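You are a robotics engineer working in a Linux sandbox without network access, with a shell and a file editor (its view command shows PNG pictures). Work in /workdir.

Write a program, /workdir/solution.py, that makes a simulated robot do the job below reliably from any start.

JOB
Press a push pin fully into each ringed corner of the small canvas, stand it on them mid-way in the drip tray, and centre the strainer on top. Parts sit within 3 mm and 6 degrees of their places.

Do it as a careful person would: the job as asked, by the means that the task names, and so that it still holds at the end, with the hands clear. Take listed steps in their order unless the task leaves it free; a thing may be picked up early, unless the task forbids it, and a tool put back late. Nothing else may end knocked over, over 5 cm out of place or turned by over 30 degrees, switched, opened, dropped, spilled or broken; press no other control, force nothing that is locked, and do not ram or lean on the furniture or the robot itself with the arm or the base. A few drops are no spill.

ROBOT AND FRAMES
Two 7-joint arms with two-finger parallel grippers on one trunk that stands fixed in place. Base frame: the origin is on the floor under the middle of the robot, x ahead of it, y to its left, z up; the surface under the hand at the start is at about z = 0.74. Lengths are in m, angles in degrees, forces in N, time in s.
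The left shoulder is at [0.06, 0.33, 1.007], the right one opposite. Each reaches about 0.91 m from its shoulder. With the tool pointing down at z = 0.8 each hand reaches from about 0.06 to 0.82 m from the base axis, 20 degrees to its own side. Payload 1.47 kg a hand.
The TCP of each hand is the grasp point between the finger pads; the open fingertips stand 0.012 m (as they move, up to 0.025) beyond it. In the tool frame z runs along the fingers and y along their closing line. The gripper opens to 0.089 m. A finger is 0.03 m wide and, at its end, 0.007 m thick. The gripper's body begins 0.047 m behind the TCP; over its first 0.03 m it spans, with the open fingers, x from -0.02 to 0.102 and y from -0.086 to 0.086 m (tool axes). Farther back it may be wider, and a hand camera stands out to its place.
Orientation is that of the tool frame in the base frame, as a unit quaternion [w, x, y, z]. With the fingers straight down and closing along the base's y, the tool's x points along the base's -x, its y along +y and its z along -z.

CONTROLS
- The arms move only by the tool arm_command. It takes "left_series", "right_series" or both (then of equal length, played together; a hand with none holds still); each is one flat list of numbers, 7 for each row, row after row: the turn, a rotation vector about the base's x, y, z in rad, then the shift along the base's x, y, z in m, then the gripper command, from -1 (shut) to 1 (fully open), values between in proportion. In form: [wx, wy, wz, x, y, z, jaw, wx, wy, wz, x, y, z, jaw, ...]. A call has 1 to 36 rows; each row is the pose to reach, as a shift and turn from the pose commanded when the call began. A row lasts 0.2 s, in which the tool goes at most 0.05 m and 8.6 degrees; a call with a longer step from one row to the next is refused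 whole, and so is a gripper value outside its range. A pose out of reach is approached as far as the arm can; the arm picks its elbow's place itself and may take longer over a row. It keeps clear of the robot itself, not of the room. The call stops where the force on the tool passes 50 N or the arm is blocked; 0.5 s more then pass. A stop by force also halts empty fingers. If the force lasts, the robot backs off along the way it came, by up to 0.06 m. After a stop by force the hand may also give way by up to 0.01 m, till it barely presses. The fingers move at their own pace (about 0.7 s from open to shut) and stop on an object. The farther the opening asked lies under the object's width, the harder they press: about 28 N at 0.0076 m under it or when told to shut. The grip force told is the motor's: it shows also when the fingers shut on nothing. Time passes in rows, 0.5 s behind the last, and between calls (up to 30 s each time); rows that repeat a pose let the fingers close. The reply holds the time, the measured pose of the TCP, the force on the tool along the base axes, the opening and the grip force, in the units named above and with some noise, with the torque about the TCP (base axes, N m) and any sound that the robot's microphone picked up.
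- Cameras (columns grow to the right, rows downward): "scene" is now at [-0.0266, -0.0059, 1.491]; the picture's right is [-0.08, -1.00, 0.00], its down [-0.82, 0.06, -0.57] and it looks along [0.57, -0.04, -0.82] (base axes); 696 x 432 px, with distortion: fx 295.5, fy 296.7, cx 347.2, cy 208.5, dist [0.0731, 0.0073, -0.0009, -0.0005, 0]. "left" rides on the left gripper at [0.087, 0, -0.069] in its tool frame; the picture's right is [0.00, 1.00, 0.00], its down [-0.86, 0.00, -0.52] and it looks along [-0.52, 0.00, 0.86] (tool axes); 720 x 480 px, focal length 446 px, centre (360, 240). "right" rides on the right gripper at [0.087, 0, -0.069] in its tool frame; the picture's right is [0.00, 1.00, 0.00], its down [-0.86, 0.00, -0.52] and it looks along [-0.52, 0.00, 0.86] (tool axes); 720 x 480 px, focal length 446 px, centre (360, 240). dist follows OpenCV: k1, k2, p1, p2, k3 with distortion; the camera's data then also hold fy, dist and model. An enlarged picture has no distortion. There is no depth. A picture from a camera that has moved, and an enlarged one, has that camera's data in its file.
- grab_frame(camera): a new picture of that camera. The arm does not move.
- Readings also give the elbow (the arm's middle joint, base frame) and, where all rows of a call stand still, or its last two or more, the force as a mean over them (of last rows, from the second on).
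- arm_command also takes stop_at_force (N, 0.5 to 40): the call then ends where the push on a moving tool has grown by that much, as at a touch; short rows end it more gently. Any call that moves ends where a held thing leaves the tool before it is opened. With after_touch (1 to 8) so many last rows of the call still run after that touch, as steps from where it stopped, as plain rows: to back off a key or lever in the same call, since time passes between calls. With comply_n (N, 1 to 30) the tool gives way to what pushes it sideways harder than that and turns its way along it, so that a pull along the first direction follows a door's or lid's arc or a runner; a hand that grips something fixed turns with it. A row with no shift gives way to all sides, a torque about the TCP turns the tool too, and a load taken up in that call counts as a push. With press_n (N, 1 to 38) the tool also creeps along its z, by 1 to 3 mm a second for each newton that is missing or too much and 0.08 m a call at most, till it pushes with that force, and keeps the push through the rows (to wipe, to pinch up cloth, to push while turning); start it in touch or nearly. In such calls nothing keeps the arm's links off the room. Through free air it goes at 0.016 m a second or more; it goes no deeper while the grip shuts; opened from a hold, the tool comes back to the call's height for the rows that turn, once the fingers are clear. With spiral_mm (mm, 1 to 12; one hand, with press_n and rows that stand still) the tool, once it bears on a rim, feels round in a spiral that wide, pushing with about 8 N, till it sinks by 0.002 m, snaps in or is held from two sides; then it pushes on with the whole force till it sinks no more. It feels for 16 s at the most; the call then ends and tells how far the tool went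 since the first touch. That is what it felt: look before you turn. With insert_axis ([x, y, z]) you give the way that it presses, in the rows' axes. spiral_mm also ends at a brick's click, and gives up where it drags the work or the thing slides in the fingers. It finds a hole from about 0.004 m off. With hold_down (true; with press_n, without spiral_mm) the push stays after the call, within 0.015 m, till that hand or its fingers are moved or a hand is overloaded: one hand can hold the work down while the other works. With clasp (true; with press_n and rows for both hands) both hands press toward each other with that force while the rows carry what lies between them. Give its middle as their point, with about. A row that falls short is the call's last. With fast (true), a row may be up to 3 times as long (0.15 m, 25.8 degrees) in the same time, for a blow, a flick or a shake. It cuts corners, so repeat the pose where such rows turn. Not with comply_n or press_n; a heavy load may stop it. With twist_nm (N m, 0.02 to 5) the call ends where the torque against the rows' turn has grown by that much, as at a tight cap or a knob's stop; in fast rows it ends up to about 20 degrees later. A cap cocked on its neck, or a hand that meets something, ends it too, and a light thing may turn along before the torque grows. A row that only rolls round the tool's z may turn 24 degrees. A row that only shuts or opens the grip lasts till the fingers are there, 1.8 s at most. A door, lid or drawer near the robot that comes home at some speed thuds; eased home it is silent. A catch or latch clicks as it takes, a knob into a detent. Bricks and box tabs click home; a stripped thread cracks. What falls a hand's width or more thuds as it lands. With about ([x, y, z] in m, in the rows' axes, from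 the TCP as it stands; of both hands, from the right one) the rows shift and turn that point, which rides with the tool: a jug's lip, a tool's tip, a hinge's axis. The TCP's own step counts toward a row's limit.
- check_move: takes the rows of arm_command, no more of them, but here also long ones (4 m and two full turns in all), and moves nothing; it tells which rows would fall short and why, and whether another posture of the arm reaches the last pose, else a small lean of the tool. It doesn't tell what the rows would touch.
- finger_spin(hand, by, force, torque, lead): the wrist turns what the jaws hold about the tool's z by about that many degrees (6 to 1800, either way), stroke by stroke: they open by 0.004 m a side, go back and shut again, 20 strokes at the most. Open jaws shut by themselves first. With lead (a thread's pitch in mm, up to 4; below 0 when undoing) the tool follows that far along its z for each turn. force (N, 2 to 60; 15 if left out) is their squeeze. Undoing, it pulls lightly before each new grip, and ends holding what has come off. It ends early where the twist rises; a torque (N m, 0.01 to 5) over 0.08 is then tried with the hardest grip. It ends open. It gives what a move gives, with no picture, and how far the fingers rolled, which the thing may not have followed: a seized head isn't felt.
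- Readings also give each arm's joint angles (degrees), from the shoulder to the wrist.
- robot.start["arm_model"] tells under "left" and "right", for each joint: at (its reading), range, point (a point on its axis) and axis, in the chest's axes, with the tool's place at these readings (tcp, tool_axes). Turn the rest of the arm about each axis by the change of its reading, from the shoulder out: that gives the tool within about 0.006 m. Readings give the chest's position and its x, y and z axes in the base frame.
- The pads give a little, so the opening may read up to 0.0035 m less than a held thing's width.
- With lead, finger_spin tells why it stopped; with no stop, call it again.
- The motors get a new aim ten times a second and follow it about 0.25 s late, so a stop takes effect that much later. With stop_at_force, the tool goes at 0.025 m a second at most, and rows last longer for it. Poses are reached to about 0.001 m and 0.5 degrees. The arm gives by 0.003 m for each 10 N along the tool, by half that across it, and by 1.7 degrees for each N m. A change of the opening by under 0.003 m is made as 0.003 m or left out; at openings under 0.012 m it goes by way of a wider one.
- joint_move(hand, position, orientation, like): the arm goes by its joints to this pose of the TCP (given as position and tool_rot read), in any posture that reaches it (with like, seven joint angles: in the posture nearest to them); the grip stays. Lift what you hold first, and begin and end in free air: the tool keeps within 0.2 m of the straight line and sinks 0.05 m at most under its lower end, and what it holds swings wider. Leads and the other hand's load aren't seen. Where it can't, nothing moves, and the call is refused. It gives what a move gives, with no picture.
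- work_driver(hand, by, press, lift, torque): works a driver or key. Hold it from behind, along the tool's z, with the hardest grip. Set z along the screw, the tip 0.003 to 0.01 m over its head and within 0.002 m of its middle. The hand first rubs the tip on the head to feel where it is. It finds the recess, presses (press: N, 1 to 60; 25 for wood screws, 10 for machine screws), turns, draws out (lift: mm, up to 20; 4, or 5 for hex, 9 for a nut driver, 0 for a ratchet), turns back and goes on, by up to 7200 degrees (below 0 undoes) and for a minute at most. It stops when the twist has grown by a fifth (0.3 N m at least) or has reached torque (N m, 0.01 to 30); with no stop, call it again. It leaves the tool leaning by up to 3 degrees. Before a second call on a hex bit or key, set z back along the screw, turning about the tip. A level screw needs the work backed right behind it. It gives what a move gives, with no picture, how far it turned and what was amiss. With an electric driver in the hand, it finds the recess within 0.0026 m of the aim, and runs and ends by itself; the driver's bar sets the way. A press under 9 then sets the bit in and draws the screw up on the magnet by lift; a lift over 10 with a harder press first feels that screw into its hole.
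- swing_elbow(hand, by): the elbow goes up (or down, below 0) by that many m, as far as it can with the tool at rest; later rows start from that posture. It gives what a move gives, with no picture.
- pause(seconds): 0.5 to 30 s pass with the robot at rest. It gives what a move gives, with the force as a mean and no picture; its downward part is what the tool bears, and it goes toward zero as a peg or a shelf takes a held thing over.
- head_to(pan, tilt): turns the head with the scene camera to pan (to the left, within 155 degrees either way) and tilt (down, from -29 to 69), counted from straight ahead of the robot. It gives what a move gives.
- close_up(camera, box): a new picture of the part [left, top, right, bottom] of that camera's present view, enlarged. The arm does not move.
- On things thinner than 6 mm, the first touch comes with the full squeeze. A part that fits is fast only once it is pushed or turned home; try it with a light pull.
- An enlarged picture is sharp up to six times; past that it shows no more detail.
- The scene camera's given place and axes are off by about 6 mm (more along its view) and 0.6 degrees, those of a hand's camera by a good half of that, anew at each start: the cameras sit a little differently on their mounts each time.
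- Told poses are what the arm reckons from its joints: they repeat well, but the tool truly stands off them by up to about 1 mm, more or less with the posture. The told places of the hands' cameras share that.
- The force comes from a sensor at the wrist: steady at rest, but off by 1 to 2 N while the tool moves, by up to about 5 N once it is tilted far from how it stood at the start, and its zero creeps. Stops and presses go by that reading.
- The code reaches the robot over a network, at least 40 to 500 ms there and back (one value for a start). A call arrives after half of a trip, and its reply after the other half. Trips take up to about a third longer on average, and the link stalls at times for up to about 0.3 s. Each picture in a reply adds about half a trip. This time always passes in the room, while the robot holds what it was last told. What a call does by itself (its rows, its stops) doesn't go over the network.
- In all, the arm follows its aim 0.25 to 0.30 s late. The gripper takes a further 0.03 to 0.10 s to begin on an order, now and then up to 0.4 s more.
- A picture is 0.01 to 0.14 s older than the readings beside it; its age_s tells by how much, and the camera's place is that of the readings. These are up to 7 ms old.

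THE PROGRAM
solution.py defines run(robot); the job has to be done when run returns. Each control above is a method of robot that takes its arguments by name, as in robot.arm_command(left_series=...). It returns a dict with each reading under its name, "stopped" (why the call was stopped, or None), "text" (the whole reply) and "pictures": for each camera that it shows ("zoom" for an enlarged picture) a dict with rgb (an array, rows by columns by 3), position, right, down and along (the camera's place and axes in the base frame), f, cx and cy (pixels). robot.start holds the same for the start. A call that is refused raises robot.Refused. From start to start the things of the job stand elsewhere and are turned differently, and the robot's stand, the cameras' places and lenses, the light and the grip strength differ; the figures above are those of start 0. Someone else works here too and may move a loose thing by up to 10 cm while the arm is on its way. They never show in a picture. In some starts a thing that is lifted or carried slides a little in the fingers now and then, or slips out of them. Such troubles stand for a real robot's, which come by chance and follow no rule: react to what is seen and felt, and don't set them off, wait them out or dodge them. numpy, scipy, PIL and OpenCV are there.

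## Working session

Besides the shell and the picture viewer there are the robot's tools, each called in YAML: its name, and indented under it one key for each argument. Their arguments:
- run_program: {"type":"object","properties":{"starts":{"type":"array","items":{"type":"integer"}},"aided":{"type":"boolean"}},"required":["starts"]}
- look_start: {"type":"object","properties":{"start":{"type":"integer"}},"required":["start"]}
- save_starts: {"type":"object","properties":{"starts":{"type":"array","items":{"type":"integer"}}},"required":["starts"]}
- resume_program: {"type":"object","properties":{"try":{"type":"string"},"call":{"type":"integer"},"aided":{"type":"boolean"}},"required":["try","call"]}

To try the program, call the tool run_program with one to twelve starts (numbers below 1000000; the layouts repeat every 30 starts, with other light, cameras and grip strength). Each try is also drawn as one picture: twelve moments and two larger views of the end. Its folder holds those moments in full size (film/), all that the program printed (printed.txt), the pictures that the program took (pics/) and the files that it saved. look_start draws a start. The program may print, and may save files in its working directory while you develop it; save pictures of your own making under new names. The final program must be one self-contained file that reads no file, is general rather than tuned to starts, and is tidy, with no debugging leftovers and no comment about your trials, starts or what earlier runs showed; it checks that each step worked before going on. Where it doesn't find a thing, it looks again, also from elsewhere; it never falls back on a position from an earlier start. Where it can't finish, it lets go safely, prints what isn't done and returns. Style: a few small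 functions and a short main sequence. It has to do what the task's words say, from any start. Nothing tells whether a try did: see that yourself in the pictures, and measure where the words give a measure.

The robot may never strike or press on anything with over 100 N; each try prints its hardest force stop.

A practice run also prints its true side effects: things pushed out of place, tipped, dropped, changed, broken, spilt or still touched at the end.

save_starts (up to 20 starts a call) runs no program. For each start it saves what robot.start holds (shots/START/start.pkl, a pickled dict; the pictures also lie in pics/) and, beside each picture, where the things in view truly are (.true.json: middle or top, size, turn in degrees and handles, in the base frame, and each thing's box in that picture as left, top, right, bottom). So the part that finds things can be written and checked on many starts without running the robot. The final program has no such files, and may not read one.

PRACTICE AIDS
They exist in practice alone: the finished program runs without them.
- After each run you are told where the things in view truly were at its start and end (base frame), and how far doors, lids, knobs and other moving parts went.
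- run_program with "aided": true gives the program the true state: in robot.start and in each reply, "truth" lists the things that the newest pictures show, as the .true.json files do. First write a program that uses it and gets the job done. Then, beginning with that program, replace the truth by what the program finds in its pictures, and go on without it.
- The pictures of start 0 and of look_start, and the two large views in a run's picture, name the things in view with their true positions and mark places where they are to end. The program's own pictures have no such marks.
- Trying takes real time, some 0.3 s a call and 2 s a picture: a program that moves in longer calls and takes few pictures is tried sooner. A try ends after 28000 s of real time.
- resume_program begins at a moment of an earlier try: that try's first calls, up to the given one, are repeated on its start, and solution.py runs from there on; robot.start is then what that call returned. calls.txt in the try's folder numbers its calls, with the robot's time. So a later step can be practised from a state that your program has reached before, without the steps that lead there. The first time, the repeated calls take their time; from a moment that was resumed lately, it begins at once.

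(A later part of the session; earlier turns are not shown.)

```bash
cd /workdir; cat src/40_room.py src/45_worker.py src/50_grasp.py
```

```text
# ---------------------------------------------------------------- what is in the way

def pad_outline():
    """Points round a finger's pad, in the tool's x-z plane."""
    radius = 0.004
    corner = [FINGER_HALF - radius, 0, TIP - radius] + radius * level(np.arange(0, 91, 30.0))[:, [0, 2, 1]]
    half = np.vstack([corner, grid((FINGER_HALF, FINGER_HALF), (0, 0), (-0.015, 0.016), step=0.006),
                      grid((0.002, 0.007), (0, 0), (TIP, TIP), step=0.005)])
    return np.vstack([half, half * [-1, 1, 1]])


def tip_at(opening):
    """How far the fingertips stand beyond the TCP."""
    return TIP - 3.8 * max(0, opening - 0.03) ** 2


def finger_points(opening):
    """Points on the fingers' ends, in the tool frame."""
    finger = np.vstack([pad_outline(), pad_outline() + [0, FINGER_THICK, 0],
                        grid((-0.008, 0.008), (0.0135, 0.0135), (-0.015, 0.019), step=0.008)])
    finger += [0, opening / 2, tip_at(opening) - TIP]
    return np.vstack([finger, finger * [1, -1, 1]])


def hand_points(opening):
    """Points on the whole hand with its camera, in the tool frame."""
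    knuckle = 0.055 + 0.35 * opening
    link = np.linspace([0, opening / 2 + 0.02, -0.012], [0, knuckle, -0.04], 5)
    links = np.vstack([link * [1, y, 1] + [x, 0, 0] for x in (-0.015, 0.015) for y in (-1, 1)])
    return np.vstack([finger_points(opening), links,
                      grid((-0.02, 0.02), (-knuckle, knuckle), (-0.06, -0.045), step=0.02),
                      grid((-0.056, 0.04), (-0.05, 0.05), (-0.12, -0.08), step=0.04),
                      grid((0.072, 0.106), (-0.014, 0.014), (-0.1, -0.06), step=0.02)])


def beside_or_above(sideways, upward):
    """The distance from a thing that stands on the table, given those from its outline and its top."""
    return np.where((sideways > 0) & (upward > 0), np.hypot(sideways, upward), np.maximum(sideways, upward))


def outside_box(local, half):
    """The horizontal distance from a rectangle's outline; below zero inside."""
    over = np.abs(local[..., :2]) - half
    return beside_or_above(over[..., 0], over[..., 1])


@dataclass
class Room:
    """Where the things were last seen. The canvas shows its back (`canvas`), its `front` or an `edge`."""
    canvas: Spot = None
    front: Spot = None
    edge: Spot = None
    home: Spot = None
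    tray: Spot = None
    strainer: Spot = None
    cork: Spot = None
    leaflet: Spot = None
    loose: list = field(default_factory=list)
    tried: list = field(default_factory=list)
    filled: set = field(default_factory=set)

    @contextmanager
    def without(self, name):
        """Leaves a thing out while a move is planned that takes it away."""
        spot = getattr(self, name)
        setattr(self, name, None)
        try:
            yield
        finally:
            setattr(self, name, spot)

    def tries(self, place):
        """How often something was to be taken at about this place."""
        return sum(np.linalg.norm(place - before) < 0.02 for before in self.tried)

    def refresh(self, view):
        """Corrects the places of the things that this view shows, if only in part."""
        for name, shape in (("tray", TRAY), ("canvas", CANVAS), ("cork", CORK)):
            if getattr(self, name):
                spot, share = shape.snap(view, getattr(self, name))
                if share > 0.3:
                    setattr(self, name, spot)

    def seated(self):
        return [Pin(ring_places(self.canvas)[k], -UP) for k in self.filled if self.canvas]

    def is_seated(self, place, reach):
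        return any(np.linalg.norm((place - pin.root)[:2]) < reach for pin in self.seated())

    def floor(self, points):
        """The height of the surface that a pin would lie on."""
        height = np.full(np.shape(points)[:-1], TABLE)
        for spot, half, thick in ((self.tray, TRAY_HALF, TRAY_FLOOR), (self.canvas, CANVAS_HALF, FABRIC)):
            if spot:
                height = np.maximum(height, TABLE + thick * (outside_box(spot.local(points), half) < 0))
        return height

    def gap(self, points, pins=()):
        """How far these points are from everything that stands on the table."""
        gaps = [np.full(np.shape(points)[:-1], 1.0)]
        if self.tray:
            rim = np.abs(outside_box(self.tray.local(points), TRAY_HALF) + TRAY_WALL / 2) - TRAY_WALL / 2
            gaps.append(beside_or_above(rim, points[..., 2] - TABLE - TRAY_HEIGHT))
        if self.canvas:
            local = self.canvas.local(points)
            bars = np.maximum(outside_box(local, CANVAS_HALF), -outside_box(local, OPENING_HALF))
            gaps.append(beside_or_above(bars, local[..., 2]))
        for spot, half in ((self.cork, CORK_HALF), (self.front, CANVAS_HALF)):
            if spot:
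                local = spot.local(points)
                gaps.append(beside_or_above(outside_box(local, half), local[..., 2]))
        if self.strainer:
            local = self.strainer.local(points)
            gaps.append(beside_or_above(np.hypot(local[..., 0], local[..., 1]) - STRAINER_RADIUS,
                                        local[..., 2] - STRAINER_HEIGHT + STRAINER_RIM))
        if self.leaflet:
            u, v, w = np.moveaxis(self.leaflet.local(points), -1, 0)
            before = (w * LEAFLET_DEPTH - v * LEAFLET_HEIGHT) / np.hypot(LEAFLET_DEPTH, LEAFLET_HEIGHT)
            gaps.append(np.maximum.reduce([before, np.abs(u) - LEAFLET_HALF, w - LEAFLET_HEIGHT]) - 0.004)
        for pin in [*pins, *self.seated()]:
            along = (points - pin.middle) @ pin.axis
            across = np.linalg.norm(points - pin.middle - along[..., None] * pin.axis, axis=-1)
            gaps.append(beside_or_above(across - PIN_RADIUS, np.abs(along) - PIN_LENGTH / 2))
        return np.min(gaps, 0)


# ---------------------------------------------------------------- moving and looking among the things

PARKING = {hand: (np.array([0.36, 0.33 * SIDE[hand], 1.1]), pointing(0)) for hand in HANDS}
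LEEWAY = np.array([0.015, 0.015, 0.015, 0.015, 0.006])


@dataclass
class Load:
    """What a hand carries: how to put it down if a step fails, and points on it in the tool frame."""
    put_down: object = None
    points: np.ndarray = field(default_factory=lambda: np.zeros((0, 3)))


class Worker(Body):
    """The robot together with what it knows of the room."""

    def __init__(self, robot):
        super().__init__(robot)
        self.room = Room()
        self.load = {hand: Load() for hand in HANDS}
        self.parked = {hand: self.arms[hand].solve(*PARKING[hand]) for hand in HANDS}

    def spheres(self, hand, joints):
        """Middles and radii of balls that cover the arm from the elbow on."""
        points, _, axes = self.arms[hand].chain(joints)
        load = self.load[hand].points
        body = np.vstack([np.outer([-0.25, -0.18, -0.1, -0.05, 0.005], UP), CAMERA_IN_TOOL, load])
        return (np.vstack([np.linspace(points[3], points[5], 6), points[-1] + body @ axes.T]),
                np.r_[[0.06] * 6, 0.055, 0.05, 0.06, 0.06, 0.025, 0.035, [0.005] * len(load)])

    def arm_clearance(self, hand, joints):
        """How far forearm and wrist stay from the things and from the wall."""
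        middles, radii = (part[:8] for part in self.spheres(hand, joints))
        return np.array([(np.minimum(self.room.gap(middles), middles[:, 2] - TABLE - CORK_HEIGHT) - radii).min(),
                         WALL_Y - ARM_BULK - middles[:7, 1].max()])

    def clearances(self, hand, joints, other_joints=None):
        """How far the arm in this posture, with its load, stays from the things, the wall and the other arm."""
        p, axes = self.arms[hand].pose(joints)
        outer = p + np.vstack([hand_points(self.opening[hand]), self.load[hand].points]) @ axes.T
        middles, radii = self.spheres(hand, joints)
        others, other_radii = self.spheres(other(hand), self.joints(other(hand)) if other_joints is None else other_joints)
        between = np.linalg.norm(middles[:, None] - others, axis=-1) - radii[:, None] - other_radii
        return np.r_[min(self.room.gap(outer).min(), outer[:, 2].min() - TABLE - CORK_HEIGHT),
                     WALL_Y - 0.02 - outer[:, 1].max(), between.min(), self.arm_clearance(hand, joints)]

    def reaches(self, hand, p, axes):
        """Whether the arm can take this pose with room for its wrist."""
        joints = self.arms[hand].solve(p, axes)
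        return joints is not None and self.arm_clearance(hand, joints).min() > 0.008

    def is_free(self, hand, p, axes):
        """Whether the arm can take this pose in free air once the other one is parked."""
        joints = self.arms[hand].solve(p, axes)
        return joints is not None and self.clearances(hand, joints, self.parked[other(hand)]).min() > 0.012

    def can_work(self, hand, p, axes, back=APPROACH):
        """Whether the hand can come to this pose along its fingers, with room for its body."""
        body = p + hand_points(0.04)[len(finger_points(0.04)):] @ axes.T
        return (min(self.room.gap(body).min(), body[:, 2].min() - TABLE) > 0.004
                and self.reaches(hand, p, axes) and self.is_free(hand, p - back * axes[:, 2], axes))

    def routes(self, hand, begin, end):
        """Yields ways between two postures: straight, raised, with the shoulder turning first or last, or round."""
        lift, turning = np.array([0, -18, 0, 0, 0, 0, 0]), np.array([1, 0, 1, 0, 0, 0, 0], bool)
        yield [end]
        for rise in (0.1, 0.2, 0.35, 0.5, 0.7):
            yield [(begin + end) / 2 + rise * lift, end]
        for middle in ([], [np.where(turning, end, begin)], [np.where(turning, begin, end)], [self.parked[hand]]):
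            for rise, fall in ((0, 0), (0, 1), (1, 0), (1, 1), (0.5, 0.5)):
                yield [begin + rise * lift] * (rise > 0) + middle + [end + fall * lift] * (fall > 0) + [end]
        for detour in np.random.default_rng(0).normal(0, [12, 12, 0, 15, 30, 20, 40], (150, 7)):
            yield [np.clip((begin + end) / 2 + detour, *self.arms[hand].limits), end]

    def travel(self, hand, p, axes):
        """A long move that keeps clear of everything."""
        begin, end = self.joints(hand), self.arms[hand].solve(p, axes)
        if end is None:
            raise Trouble(f"the {hand} hand can't reach its place")
        least = np.minimum(np.minimum(self.clearances(hand, begin), self.clearances(hand, end)) - 0.003, LEEWAY)
        for route in self.routes(hand, begin, end):
            if all((self.clearances(hand, joints) > least).all() for a, b in zip([begin] + route, route)
                   for joints in np.linspace(a, b, 10)[1:]):
                for joints in route:
                    self.by_joints(hand, joints)
                return self.is_at(hand, p, axes) or self.go(hand, p, axes)
        raise Trouble(f"the {hand} hand finds no free way")

    def park(self, hand):
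        if not self.is_at(hand, *PARKING[hand]):
            self.travel(hand, *PARKING[hand])

    def park_both(self):
        for hand in sorted(HANDS, key=lambda hand: -self.pose(hand)[0][2]):
            self.park(hand)

    def take_over(self, hand):
        """Clears the table for this hand."""
        self.park(other(hand))

    def let_go(self, hand, opening):
        self.grip(hand, opening)
        self.load[hand] = Load()

    def view(self, hand, target, distance, stances, zoom=None):
        """A picture of the target from the first stance (heading off the arm's, lean) that can be taken."""
        for off, lean in stances:
            pose = camera_pose(target, distance, bearing(hand, target) + off, lean)
            if self.is_free(hand, *pose):
                self.travel(hand, *pose)
                if not (zoom or self.load[hand].put_down) and self.opening[hand] < FULL_OPENING:
                    self.grip(hand, FULL_OPENING)
                return self.look(hand, target, zoom) if zoom else self.look(hand)
        raise Trouble(f"the {hand} camera can't get a view")

    def view_from_above(self, hand, target, distance, zoom=None, first=0):
        stances = [(first + off, lean) for lean in (CAMERA_TILT, 45, 60) for off in (0, 30, -30, 60, -60, 90, -90)]
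        return self.view(hand, target, distance, stances, zoom)

    def locate(self, shape, near, hand, distance=0.36):
        """Finds a thing that was last seen near here, looking from farther off if need be."""
        self.take_over(hand)
        for height, half, first in ((distance, 0.03, 0), (0.48, 0.16, 0), (0.48, 0.16, 45), (0.48, 0.2, -45)):
            spot = shape.find([self.view_from_above(hand, near, height, first=first)], near, half)
            if spot and height > distance:
                spot = shape.find([self.view_from_above(hand, spot.place, distance)], spot.place, 0.03) or spot
            if spot:
                return spot
        raise Trouble(f"the {shape.name} is not to be seen")


def by_nearness(p):
    return sorted(HANDS, key=lambda hand: np.linalg.norm(p - SHOULDER[hand]) + 0.03 * SIDE[hand])


def check_grip(worker, hand, width, name):
    if abs(worker.width(hand) - width) > 0.004:
        raise Trouble(f"the {hand} hand doesn't hold the {name}")


def back_off(pose, by=APPROACH):
    return pose[0] - by * pose[1][:, 2], pose[1]


def meetings(giver, over, heights):
    """Yields places for the hands to meet at, with axes: z midway between their fingers, x toward the taker."""
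    for height in heights:
        for share in (1, 0.75, 0.5, 0.25, 0):
            place = at_height(share * over + (1 - share) * np.array([0.45, 0.0, 0.0]), height)
            for forward in (0, 20, 35):
                for yaw in (0, -20, 20):
                    down = turn(UP, yaw) @ pointing(0, forward)[:, 2]
                    yield place, frame(down, level(yaw - 90 * SIDE[giver]))


def same_way_round(canvas, before):
    """The canvas with its corners numbered as they were before."""
    return replace(canvas, yaw=before.yaw + wrap(canvas.yaw - before.yaw, 90)) if before else canvas


def calibrate(worker, hand):
    """Works out how this hand's camera sits on its mount, from the canvas's rings."""
    worker.take_over(hand)
    for _ in range(3):
        canvas = worker.room.canvas = worker.locate(CANVAS, worker.room.canvas.place, hand)
        sightings = []
        for off, lean in ((0, 5), (90, 35), (-90, 35)):
            view = worker.view(hand, canvas.place, 0.28, [(off * k, lean + more) for k in (1, 0.7, 0.4)
                                                          for more in (0, -15, 15)])
            seen = CANVAS.find([view], canvas.place, 0.02)
            rings = [find_ring(view, ring) for ring in ring_places(same_way_round(seen, canvas))] if seen else []
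            sightings += [(view.picture, k, view.pixel(ring)) for k, ring in enumerate(rings) if ring is not None]
        if len(sightings) >= 9:
            correction, misfit = camera_correction(sightings, canvas)
            if misfit < 0.8:
                worker.correction[hand] = correction
                return
    raise Trouble(f"the {hand} camera can't be matched with its hand")


def survey(worker, thorough=False):
    """Looks over the whole table from above and notes where things are; returns the views."""
    room, views = worker.room, []
    for first, targets in SURVEYS:
        for hand in HANDS[::-1]:
            worker.take_over(hand)
            views += [worker.view_from_above(hand, np.array([x, y, TABLE]), 0.48, first=first) for x, y in targets[hand]]
        pinned = len(room.filled) == 4
        canvas, tray = (shape.find(views) for shape in (ANY_BACK if pinned else CANVAS, TRAY))
        front = ANY_FRONT.find(views) if pinned and not canvas else None
        strainer = front and STRAINER_ON_TOP.find(views, front.place, CANVAS_HALF) or STRAINER.find(views)
        if (canvas or front) and tray and strainer and not thorough:
            break
    edge = CANVAS_TOP.find(views) if pinned and not (canvas or front) else None
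    room.tray = tray or room.tray
    room.strainer = strainer or front and leaning_strainer(views, room.tray) or room.strainer
    room.cork = (MOVED_CORK if room.cork else CORK).find(views) or room.cork
    room.leaflet = (LEAFLET.find(views, room.leaflet.place, 0.04) or room.leaflet) if room.leaflet else LEAFLET.find(views)
    for name, spot in (("canvas", canvas or front or edge), ("drip tray", room.tray), ("strainer", room.strainer)):
        if not spot:
            raise Trouble(f"the {name} is not to be seen")
    room.canvas, room.front, room.edge = canvas and same_way_round(canvas, room.canvas), front, edge
    room.home = room.home or canvas
    note("survey", room.canvas, room.front, room.edge, tray, strainer, room.cork, room.leaflet, len(views))
    return views


def loose_places(room, views):
    """Where green things lie that are neither seated in the canvas nor printed on the leaflet."""
    def is_printed(place):
        u, v, _ = room.leaflet.local(place)
        return v > 0.004 and abs(u) < LEAFLET_HALF + 0.1 * (v > 0.05)
    return [place for place in green_places(views, WORK_MIDDLE, WORK_HALF)
            if not (room.leaflet and is_printed(place) or room.is_seated(place, 0.017))]


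def put_back(worker, hand, pose, opening):
    """Sets a load down where it was taken from."""
    worker.travel(hand, pose[0] + 0.07 * UP, pose[1])
    lower_and_let_go(worker, hand, opening)


def lower_and_let_go(worker, hand, opening):
    worker.feel(hand, at_height(worker.pose(hand)[0], TABLE + TIP), 3.0)
    worker.let_go(hand, opening)
    worker.go(hand, *back_off(worker.pose(hand)), speed=0.08)


def poise(worker, hand, place, axes):
    """Brings the shut fingers to a little above this place."""
    worker.take_over(hand)
    worker.travel(hand, *back_off((place, axes)))
    worker.grip(hand, 0.0)
    worker.go(hand, place + 0.015 * UP, axes)


def drag(worker, hand, place, axes, stroke):
    """Sets the shut fingertips lightly on something and draws it along."""
    poise(worker, hand, place, axes)
    worker.settle(hand, place + 0.015 * UP, axes)
    worker.feel(hand, place - 0.004 * UP, 2.0, speed=0.008)
    note("drag", worker.force(hand), 1e3 * (worker.pose(hand)[0] - place))
    pressed = worker.pose(hand)[0] - 0.0015 * UP
    worker.play({hand: [(pressed + done * stroke, axes, 0.0) for done in np.linspace(0, 1, 8)]})
    note("drag", worker.force(hand), 1e3 * (worker.pose(hand)[0] - place))
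    worker.shift(hand, 0.008 * UP, speed=0.03)
    worker.go(hand, *back_off(worker.pose(hand)))


def free_hands(worker):
    """After a mishap: draws the empty hands back, and puts down what the others still hold."""
    for hand in HANDS:
        if not worker.load[hand].put_down or worker.width(hand) < 0.008:
            worker.let_go(hand, worker.opening[hand] or min(worker.width(hand) + 0.012, FULL_OPENING))
            if worker.pose(hand)[0][2] < FRONT + 0.05 or worker.clearances(hand, worker.joints(hand)).min() < 0:
                worker.play({hand: worker.line(hand, *back_off(worker.pose(hand)), speed=0.06)})
    for hand in HANDS:
        if worker.load[hand].put_down:
            try:
                worker.play({hand: worker.line(hand, worker.pose(hand)[0] + 0.03 * UP, speed=0.06)})
                worker.load[hand].put_down()
            except Trouble:
                lower_and_let_go(worker, hand, min(worker.width(hand) + 0.02, FULL_OPENING))


# ---------------------------------------------------------------- how to take a pin

@dataclass
class Grasp:
    """A pose to take a pin in. By the "collar" it can be handed over, by the "head" it can be pressed
    in at once, and in any other way ("body") it can only be laid down somewhere better."""
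    part: str
    place: np.ndarray
    axes: np.ndarray
    width: float
    merit: float

    @property
    def opening(self):
        return self.width + 2 * PLAY


def overhang(held):
    """How far from the needle's root toward the head the pads reach, for a pin given in the tool frame."""
    offsets = pad_outline() - held.root
    along = -offsets @ held.axis
    near = np.linalg.norm(offsets + along[:, None] * held.axis, axis=1) < FINGER_HALF + 0.003
    return along[near].max()


def square_holds(pin):
    """Yields (part, tool axes, the two points that the pads touch) for pads that close across the pin."""
    for roll in range(0, 360, 15 if abs(pin.axis[2]) > 0.95 else 10):
        y = turn(pin.axis, roll) @ square_to(pin.axis)[:, 1]
        for slant in range(-180, 180, 10):
            z = turn(y, slant) @ pin.axis
            if angle(z, -UP) < MAX_LEAN:
                part = "head" if abs(slant) <= 20 else "collar" if abs(slant) >= 80 else "body"
                rim = pin.at(-0.0185 if part == "head" else -0.0015)
                yield part, frame(z, np.cross(y, z)), rim + np.outer([-1, 1], PIN_RADIUS * y)


def oblique_holds(pin):
    """The same for pads that close at any other angle to the pin."""
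    outline = pin.outline()
    for yaw in range(0, 360, 10):
        for lean, roll in ((0, 0), (0, -8), (0, 8), (-15, 0), (15, 0), (-30, 0), (30, 0)):
            axes = turn(level(yaw), roll) @ pointing(yaw, lean)
            if abs(axes[:, 1] @ pin.axis) > 0.2:
                yield "body", axes, outline[np.argsort(outline @ axes[:, 1])[[0, -1]]]


def pin_grasps(room, pin, neighbours, holds):
    """The ways in which the open fingers fit round this pin, the best first."""
    grasps = []
    spots = grid((-0.012, 0.012), (0, 0), (TIP - 0.01, TIP - 0.002), step=0.00101)[::2]
    for part, axes, contacts in holds(pin):
        half = np.diff(contacts @ axes, axis=0)[0] / 2
        hold = np.minimum(FINGER_HALF - abs(half[0]) - np.abs(spots[:, 0]), TIP - abs(half[2]) - spots[:, 2])
        places = contacts.mean(0) - spots @ axes.T
        fingers = places[:, None] + finger_points(2 * (half[1] + PLAY)) @ axes.T
        fits = (hold > 0.0018) & (fingers[..., 2].min(1) > room.floor(pin.middle) + 0.0002)
        for k, free in zip(np.flatnonzero(fits), room.gap(fingers[fits], neighbours).min(1)):
            if free > 0.0008:
                held = pin.in_tool(places[k], axes)
                firm = hold[k] > 0.0035 and (part != "collar" or overhang(held) < 0.0085)
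                kind = part if firm else "body"
                merit = (1e3 * (min(hold[k], 0.008 if kind == "head" else 0.006) + 1.5 * min(free, 0.004))
                         - 0.06 * angle(axes[:, 2], -UP) - 2 * (holds is oblique_holds) + 4 * (kind != "body"))
                grasps.append(Grasp(kind, places[k], axes, 2 * half[1], merit - 10 * abs(spots[k, 0])))
    return sorted(grasps, key=lambda grasp: -grasp.merit)


def rolling_ways(room, pin, neighbours):
    """The (place, axes, stroke) with which the shut fingertips can roll this pin toward free space, the best first."""
    outline, ways = pin.outline(), []
    tops = np.array([rim[rim[:, 2].argmax()] for rim in pin.rims()[::2]])
    spots = grid((-0.008, 0.008), (-0.004, 0.004), (0, 0), step=0.002)
    for stroke in 0.014 * level(np.arange(0, 360, 30.0)):
        rolled = (stroke + (stroke @ pin.axis) * pin.axis) / 2
        gain = room.gap(outline + rolled, neighbours).min() - room.gap(outline, neighbours).min()
        for axes, top in product(map(pointing, range(0, 360, 15)), tops[tops[:, 2] > tops[:, 2].max() - 0.002]):
            places = at_height(top, outline[:, 2].max() + TIP) - spots @ axes.T
            fingers = places[:, None] + finger_points(0.0) @ axes.T - 0.002 * UP
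            free = np.minimum(*(room.gap(fingers + by, neighbours).min(1) for by in (0, stroke)))
            under = -np.maximum(*(outside_box(spots + by @ axes, (0.0115, FINGER_THICK)) for by in (0 * stroke, rolled - stroke)))
            merits = np.minimum(np.minimum(free, under), 0.002)
            if gain > 0.001 and merits.max() > 0:
                ways.append((3 * merits.max() + gain, places[merits.argmax()], axes, stroke))
    return [way[1:] for way in sorted(ways, key=lambda way: -way[0])]
```

```bash
cd /workdir; cat src/75_centre.py src/80_strainer.py src/90_main.py dev/note.py; tail -50 runs/049_start47/log.txt | cut -c1-260
```

```text
# ---------------------------------------------------------------- centring the canvas

GYRATION = 2 * RING_OFFSET ** 2


def is_in_tray(room):
    return outside_box(room.tray.local(ring_places(room.front)), TRAY_HALF).max() < -TRAY_WALL - 0.004


def measure_standing(worker):
    """Finds the standing canvas and the tray in one picture; returns that."""
    room = worker.room
    hand = by_nearness(room.front.place)[0]
    worker.take_over(hand)
    for first in (0, 30, -30):
        view = worker.view_from_above(hand, room.front.place, 0.3, first=first)
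        front, tray = CANVAS_FRONT.find([view], room.front.place, 0.03), TRAY.find([view], room.tray.place, 0.02)
        if front and tray:
            room.front, room.tray = same_way_round(front, tray), tray
            note("standing", front, tray, things(worker, "white canvas"), things(worker, "tray"))
            if is_in_tray(room):
                return view
    raise Trouble("the canvas doesn't stand in the tray")


def pushing_pose(worker, point, way):
    """A hand, and its pose, in which the shut fingers touch this point of the canvas's top edge from outside; or None."""
    outline = (finger_points(0.0)[:, None] - np.outer(np.linspace(0, 0.008, 9), UP)).reshape(-1, 3)
    for lean in (0, 15, 30):
        for hand in by_nearness(point):
            for off in sorted(wrap(heading(way) - bearing(hand, point) + np.arange(4) * 90), key=abs):
                axes = pointing(bearing(hand, point) + off, lean)
                tips = outline @ axes.T
                tips = tips[tips[:, 2] < tips[:, 2].min() + 0.0105]
                foremost = tips[tips @ way > (tips @ way).max() - 0.001].mean(0)
                contact = at_height(foremost + way * ((tips - foremost) @ way).max(), tips[:, 2].max())
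                if worker.can_work(hand, point - contact - 0.03 * way, axes) and worker.reaches(hand, point - contact, axes):
                    return hand, point - contact, axes
    return None


def dragging_pose(worker, point):
    """A hand, and its pose, in which the shut fingertips stand on this point."""
    for lean in (0, 15, 30, 42):
        for hand in by_nearness(point):
            axes = pointing(bearing(hand, point), lean)
            tips = finger_points(0.0) @ axes.T
            place = point - tips[tips[:, 2] < tips[:, 2].min() + 0.0003].mean(0)
            if worker.can_work(hand, place, axes):
                return hand, place, axes
    raise Trouble("the canvas is out of reach")


def nudge(worker, way, distance, twist, further):
    """Moves the canvas this far, off its middle so that it also turns by about `twist`.

    It is pushed by its side or, where that is out of reach, drawn along by the bar on the other side.
    """
    front, across = worker.room.front, np.cross(UP, way)
    aside = np.clip(-np.radians(twist) * GYRATION / distance, -0.055, 0.055)
    skew = np.radians(wrap(front.yaw - heading(way), 90))
    middle = front.place + aside * (across - np.tan(skew) * way)
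    stroke = (distance * (1 + aside ** 2 / GYRATION) + further) * way
    pushing = pushing_pose(worker, middle - CANVAS_HALF / np.cos(skew) * way, way)
    if not pushing:
        return drag(worker, *dragging_pose(worker, middle + (CANVAS_HALF - 0.02) / np.cos(skew) * way), stroke)
    hand, place, axes = pushing
    poise(worker, hand, place - 0.01 * way, axes)
    if worker.feel(hand, place - 0.01 * way) == 0:
        worker.feel(hand, place + stroke, 6.0, speed=0.012)
        worker.shift(hand, -0.006 * way, speed=0.03)
    worker.go(hand, *back_off(worker.pose(hand)))


def centre_canvas(worker, tolerance):
    """Nudges the standing canvas till it is square in the middle of the tray; returns the view that shows it."""
    room, further = worker.room, np.zeros(4)
    view = measure_standing(worker)
    for _ in range(14):
        before, ways = room.front, level(room.tray.yaw + np.arange(4) * 90)
        distances, twist = ways @ (room.tray.place - before.place), room.tray.yaw - before.yaw
        if np.linalg.norm(distances[:2]) < tolerance and abs(twist) < 3:
            return view
        k, twist = distances.argmax(), twist * (abs(twist) > 1.5)
        distance = max(distances[k], min(abs(np.radians(twist)) * GYRATION / 0.11, 0.008))
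        note("nudge", k, 1e3 * distances[:2], twist, 1e3 * further)
        nudge(worker, ways[k], distance, twist, further[k])
        view = measure_standing(worker)
        further[k] += np.clip(distance - (room.front.place - before.place) @ ways[k], -0.002, 0.002)
    raise Trouble("the canvas doesn't come to the middle of the tray")


def stand_canvas_in_tray(worker):
    """Brings the canvas onto its pins in the middle of the tray, however it lies."""
    room = worker.room
    survey(worker)
    worker.park_both()
    if room.canvas:
        stand_canvas(worker, *turn_canvas_over(worker))
    elif room.edge:
        stand_canvas(worker, *pluck_canvas(worker))
    elif not is_in_tray(room) or abs(wrap(room.front.yaw - room.tray.yaw, 90)) > 20:
        stand_canvas(worker, *scoop_canvas(worker))
    centre_canvas(worker, 0.0013)


# ---------------------------------------------------------------- the strainer

KNOB_OPENING, CARRY = KNOB + 0.006, 0.018


def knob_pose(worker, hand, rim, lean):
    """A pose in which the hand, leaning so much, holds the knob of a strainer with its rim on this spot; or None."""
    for off in (0, 25, -25, 50, -50, 80, -80):
        axes = pointing(bearing(hand, rim.place) + off - rim.yaw, lean)
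        place = at_height(-axes @ [-0.007 * lean / 30, 0, TIP - 0.005], 0.0025 - (pad_outline() @ axes[2]).min())
        if worker.can_work(hand, rim.world(place), rim.axes @ axes):
            return rim.world(place), rim.axes @ axes
    return None


def plan_carrying(worker, goals):
    """A hand and a lean with which the strainer can be both taken and put on that hand's goal, and the pose there."""
    rim = worker.room.strainer
    for lean in (0, 10, 20, 30, 38):
        for hand in by_nearness(rim.place):
            with worker.room.without("strainer"):
                pose = knob_pose(worker, hand, Spot(goals[hand]), lean)
            if pose and knob_pose(worker, hand, rim, lean):
                return hand, lean, pose
    raise Trouble("the strainer is out of reach")


def lift_strainer(worker, hand, lean):
    """Takes the strainer up by its knob."""
    room = worker.room
    worker.take_over(hand)
    worker.grip(hand, 0.034)
    worker.travel(hand, *back_off(knob_pose(worker, hand, room.strainer, lean), 0.07))
    seen, share = snap(worker.look(hand, room.strainer.place, 2), lightness, room.strainer, STRAINER_ON_TOP.edges)
    note("strainer", room.strainer, seen, share, things(worker, "strainer"))
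    pose = share > 0.35 and knob_pose(worker, hand, seen, lean)
    if not pose:
        raise Trouble("the strainer is no longer where it was")
    worker.go(hand, *back_off(pose, 0.022))
    worker.settle(hand, *back_off(pose, 0.022))
    if worker.feel(hand, pose[0], 3.0) > 0.002:
        raise Trouble("the fingers met something on their way to the strainer")
    worker.settle(hand, *pose)
    worker.grip(hand, 0.0)
    check_grip(worker, hand, KNOB, "strainer")
    body = np.vstack([circle_edges(STRAINER_RADIUS)[0][::6] - depth * UP for depth in (0, STRAINER_RIM)])
    room.strainer = None
    worker.load[hand] = Load(partial(put_back, worker, hand, pose, KNOB_OPENING), (seen.world(body) - pose[0]) @ pose[1])
    worker.shift(hand, 0.008 * UP, speed=0.03)
    worker.go(hand, at_height(pose[0], pose[0][2] - seen.place[2] + FRONT + STRAINER_RIM + CARRY))


def set_strainer_down(worker, hand, place, axes):
    """Lowers the strainer till it stands, and eases the squeeze before opening so that it doesn't jump."""
    worker.travel(hand, place + CARRY * UP, axes)
    check_grip(worker, hand, KNOB, "strainer")
    peek(worker, hand)
    worker.go(hand, place + 0.01 * UP, axes, speed=0.05)
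    worker.settle(hand, place + 0.01 * UP, axes)
    worker.feel(hand, place - 0.002 * UP, 2.5, speed=0.01)
    note("strainer touch", 1e3 * (worker.pose(hand)[0] - place), worker.force(hand))
    worker.grip(hand, KNOB + 0.0005)
    worker.let_go(hand, KNOB_OPENING)
    worker.go(hand, *back_off((place, axes), 0.07), speed=0.08)


def put_strainer_on_top(worker):
    """Puts the strainer on the canvas, and again until it is seen to stand in the middle."""
    room, hand, drift = worker.room, None, dict.fromkeys(HANDS, np.zeros(3))
    for _ in range(6):
        on_top = STRAINER_ON_TOP.find([centre_canvas(worker, 0.002)], room.front.place, CANVAS_HALF)
        goal = at_height((room.front.place + room.tray.place) / 2, FRONT + STRAINER_RIM)
        note("strainer on top", on_top, things(worker, "strainer"))
        if on_top and all(np.linalg.norm((on_top.place - spot.place)[:2]) < 0.0018 for spot in (room.front, room.tray)):
            return
        if hand and not on_top:
            raise Trouble("the strainer doesn't stand on the canvas")
        if hand and np.linalg.norm(on_top.place - goal) < 0.004:
            drift[hand] = np.clip(drift[hand] + 0.6 * (on_top.place - goal), -0.002, 0.002)
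        room.strainer = on_top or room.strainer
        worker.park_both()
        hand, lean, pose = plan_carrying(worker, {each: goal - drift[each] for each in HANDS})
        lift_strainer(worker, hand, lean)
        set_strainer_down(worker, hand, *pose)
        room.strainer = Spot(goal)
    raise Trouble("the strainer doesn't come to the middle of the canvas")


# ---------------------------------------------------------------- the job

def get_ready(worker):
    """Finds the things and matches the cameras with the hands."""
    survey(worker)
    for hand in HANDS:
        calibrate(worker, hand)


def stack_up(worker):
    stand_canvas_in_tray(worker)
    checkpoint(worker, 'centred')
    put_strainer_on_top(worker)


def persist(worker, step, tries):
    """Does a step, beginning again with free hands after each mishap; tells whether it got done."""
    for _ in range(tries):
        try:
            step(worker)
            return True
        except (Trouble, worker.robot.Refused) as trouble:
            print(f"Mishap: {trouble}.")
        with suppress(Trouble, worker.robot.Refused):
            free_hands(worker)
    return False


def run(robot):
    worker = Worker(robot)
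    if not (persist(worker, get_ready, 3) and checkpoint(worker, 'ready') and persist(worker, press_in_pins, 14)):
        print(f"Not done: {4 - len(worker.room.filled)} of the pins, the canvas and the strainer.")
    elif not (checkpoint(worker, 'pins') and persist(worker, stack_up, 10)):
        print("Not done: the canvas with the strainer on top doesn't stand in the middle of the tray.")
    persist(worker, Worker.park_both, 2)
    note("END")


import pickle as _pk
np.set_printoptions(precision=4, suppress=True, linewidth=200, legacy='1.25')
import time as _time
_T0 = _time.time(); _T = [0]; MAXT = 14
_TR = []; _N = [0]; _LOG = open('log.txt', 'w'); _W = []
def things(b, name, near=None, r=.04):
    tr = b.told.get('truth')
    if tr is None: return []
    return [(t['centre'], t['tilt'], t['yaw']) for t in (tr['things'] if isinstance(tr, dict) else tr) if name in t['name'] and (near is None or np.linalg.norm(t['centre'] - near) < r)]
def note(*a, seen=None, pins=(), worker=None, quiet=False):
    out = []
    for x in a:
        if isinstance(x, Pin): out.append(f"Pin({(x.root*1e3).round(1)},{x.axis.round(2)})")
        elif isinstance(x, Spot): out.append(f"Spot({(x.place[:2]*1e3).round(1)},{x.yaw:.1f}" + (f",z{x.place[2]*1e3:.1f},t{angle(x.normal, UP):.1f})" if x.normal[2] < 1 else ")"))
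        else: out.append(str(x))
    if pins and worker and things(worker, 'pin', pins[0].middle):
        t = min(things(worker, 'pin', pins[0].middle), key=lambda t: np.linalg.norm(t[0] - pins[0].middle))
        out.append(f"err {(1e3*(pins[0].at(-.0055)-t[0])).round(1)} dtilt {angle(pins[0].axis,-UP)-t[1]:.1f}")
    if seen:
        _N[0] += 1; ims = []
        for s in seen:
            v = s.view; im = np.ascontiguousarray(np.clip(v.rgb*1.3, 0, 255).astype(np.uint8))
            for q in s.outline: cv2.circle(im, tuple(int(x) for x in q), 2, (255, 0, 0), -1)
            for p in pins:
                for r in p.rims(): cv2.polylines(im, [cv2.convexHull(v.pixel(r).astype(np.int32))], True, (255, 255, 0), 1)
            ims.append(im)
        cv2.imwrite(f'note{_N[0]:02d}.jpg', np.hstack(ims)[..., ::-1]); out.append(f'#{_N[0]}')
    print(f"[{_W[0].ncalls} {_W[0].told['time_s']:.0f}s r{_time.time()-_T0:.0f}]", *out, file=_LOG, flush=True)
_call = Body.call
def _counted(self, control, **k):
    if not _W: _W.append(self); self.ncalls = 0
    try: r = _call(self, control, **k)
    except self.robot.Refused as e:
        note('REFUSED', control, str(e)[:150], k.get('hand'), self.joints(k.get('hand','left')).round(), np.round(k.get('like',0))); self.ncalls += 1; raise
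    self.ncalls += 1
    for l in r['text'].split('\n'):
        if l.startswith('heard') and 'snap' not in l: note(l)
    if r.get('stopped') and 'as much as was asked' not in r['stopped']: note('STOP', r['stopped'][:150])
    return r
Body.call = _counted
_ti = Trouble.__init__
def _tinit(self, *a):
    _ti(self, *a)
    if _W: note('TROUBLE', *a)
    _T[0] += 1
    if _T[0] > MAXT: raise SystemExit('too many troubles')
Trouble.__init__ = _tinit

def checkpoint(w, name):
    note('checkpoint', name)
    r = {k: ((v.place, v.yaw, v.normal) if isinstance(v, Spot) else v) for k, v in vars(w.room).items()}
    _pk.dump((r, w.correction, w.opening, None), open(name + '.pkl', 'wb')); return True
def restore(robot, path):
    w = Worker(robot)
    r, w.correction, w.opening, _ = _pk.load(open(path, 'rb'))
    w.room = Room(**{k: (Spot(*v) if isinstance(v, tuple) else v) for k, v in r.items()})
    s = _pk.load(open('/workdir/shots/0/start.pkl', 'rb'))
    print([k for k in robot.start['pictures']])
    _W.append(w); w.ncalls = 0
    return w
def peek(w, *hands):
    for h in hands: w.look(h)
    note('peek', hands, {h: (round(1e3*w.width(h),1), w.force(h).tolist()) for h in HANDS}, things(w, 'white canvas'))
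[430 681s r587] TROUBLE the left hand can't reach its place
[442 698s r604] survey None Spot([657.9 102.5],-0.6,z781.4,t0.3) None Spot([658.3 101.5],-0.3) Spot([646.6 -75.2],0.0) Spot([435.7 148.5],-0.3) Spot([576.  287.4],-1.8) 4
[445 710s r609] standing Spot([657.4 102.4],-0.6) Spot([657.8 101.4],-0.3) [] []
[445 710s r609] checkpoint centred
[447 712s r611] standing Spot([657.3 102.4],-0.7) Spot([657.7 101.4],-0.3) [] []
[447 712s r611] strainer on top None []
[449 716s r613] TROUBLE the left hand can't reach its place
[461 732s r628] survey None Spot([658.1 102.7],-0.6,z781.6,t0.2) None Spot([658.4 101.7],-0.3) Spot([646.4 -75.2],0.0) Spot([435.8 148.2],-0.7) Spot([576.  287.3],-1.8) 4
[464 742s r633] standing Spot([657.4 102.4],-0.7) Spot([657.8 101.3],-0.3) [] []
[464 742s r633] checkpoint centred
[466 744s r635] standing Spot([657.5 102.4],-0.7) Spot([657.8 101.4],-0.3) [] []
[466 744s r635] strainer on top None []
[468 749s r637] TROUBLE the left hand can't reach its place
[480 766s r653] survey None Spot([658.1 102.7],-0.6,z781.5,t0.2) None Spot([658.5 101.7],-0.2) Spot([646.3 -75.1],0.0) Spot([435.8 148.5],-0.4) Spot([576.  287.5],-1.8) 4
[483 776s r658] standing Spot([657.3 102.3],-0.7) Spot([657.7 101.3],-0.3) [] []
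[483 776s r658] checkpoint centred
[485 778s r660] standing Spot([657.3 102.2],-0.6) Spot([657.6 101.2],-0.3) [] []
[485 778s r660] strainer on top None []
[487 783s r661] TROUBLE the left hand can't reach its place
[499 800s r678] survey None Spot([657.9 102.3],-0.6,z781.7,t0.3) None Spot([658.2 101.4],-0.3) Spot([646.4 -75.2],0.0) Spot([435.6 148.4],-0.4) Spot([576.  287.4],-1.8) 4
[502 811s r683] standing Spot([657.5 102.5],-0.6) Spot([657.9 101.5],-0.3) [] []
[502 811s r683] checkpoint centred
[504 813s r685] standing Spot([657.6 102.4],-0.7) Spot([657.9 101.4],-0.3) [] []
[504 813s r685] strainer on top None []
[506 818s r687] TROUBLE the left hand can't reach its place
[518 833s r702] survey None Spot([658.2 102.5],-0.6,z781.6,t0.1) None Spot([658.6 101.5],-0.3) Spot([646.1 -75.2],0.0) Spot([435.7 148.3],0.1) Spot([578.  287.6],-1.8) 4
[521 843s r707] standing Spot([657.6 102.4],-0.7) Spot([657.9 101.4],-0.3) [] []
[521 843s r707] checkpoint centred
[523 845s r709] standing Spot([657.6 102.1],-0.6) Spot([657.9 101.1],-0.3) [] []
[523 845s r709] strainer on top None []
[525 850s r711] TROUBLE the left hand can't reach its place
[537 866s r726] survey None Spot([658.  102.3],-0.6,z781.5,t0.3) None Spot([658.4 101.3],-0.3) Spot([646.5 -74.9],0.0) Spot([435.7 148.3],-0.3) Spot([576.  287.3],-1.8) 4
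[540 876s r731] standing Spot([657.5 102.2],-0.6) Spot([657.9 101.2],-0.3) [] []
[540 876s r731] checkpoint centred
[542 878s r733] standing Spot([657.3 102.1],-0.6) Spot([657.7 101.1],-0.3) [] []
[542 878s r733] strainer on top None []
[544 883s r735] TROUBLE the left hand can't reach its place
[556 898s r750] survey None Spot([658.1 102.8],-0.6,z781.6,t0.3) None Spot([658.5 101.8],-0.2) Spot([646.6 -75.3],0.0) Spot([435.6 148.1],-0.6) Spot([576.  287.2],-1.8) 4
[559 908s r755] standing Spot([657.4 102.3],-0.7) Spot([657.8 101.3],-0.3) [] []
[559 908s r755] checkpoint centred
[561 910s r757] standing Spot([657.4 102.3],-0.7) Spot([657.7 101.3],-0.3) [] []
[561 910s r757] strainer on top None []
[563 915s r759] TROUBLE the left hand can't reach its place
[575 932s r775] survey None Spot([658.2 102.5],-0.6,z781.5,t0.2) None Spot([658.6 101.5],-0.3) Spot([646.4 -75.1],0.0) Spot([435.9 148.4],-0.4) Spot([576.  287.1],-1.8) 4
[578 943s r780] standing Spot([657.4 102.4],-0.7) Spot([657.8 101.4],-0.3) [] []
[578 943s r780] checkpoint centred
[580 945s r782] standing Spot([657.5 102.3],-0.7) Spot([657.9 101.3],-0.3) [] []
[580 945s r782] strainer on top None []
[582 950s r784] TROUBLE the left hand can't reach its place
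[584 952s r785] END
```

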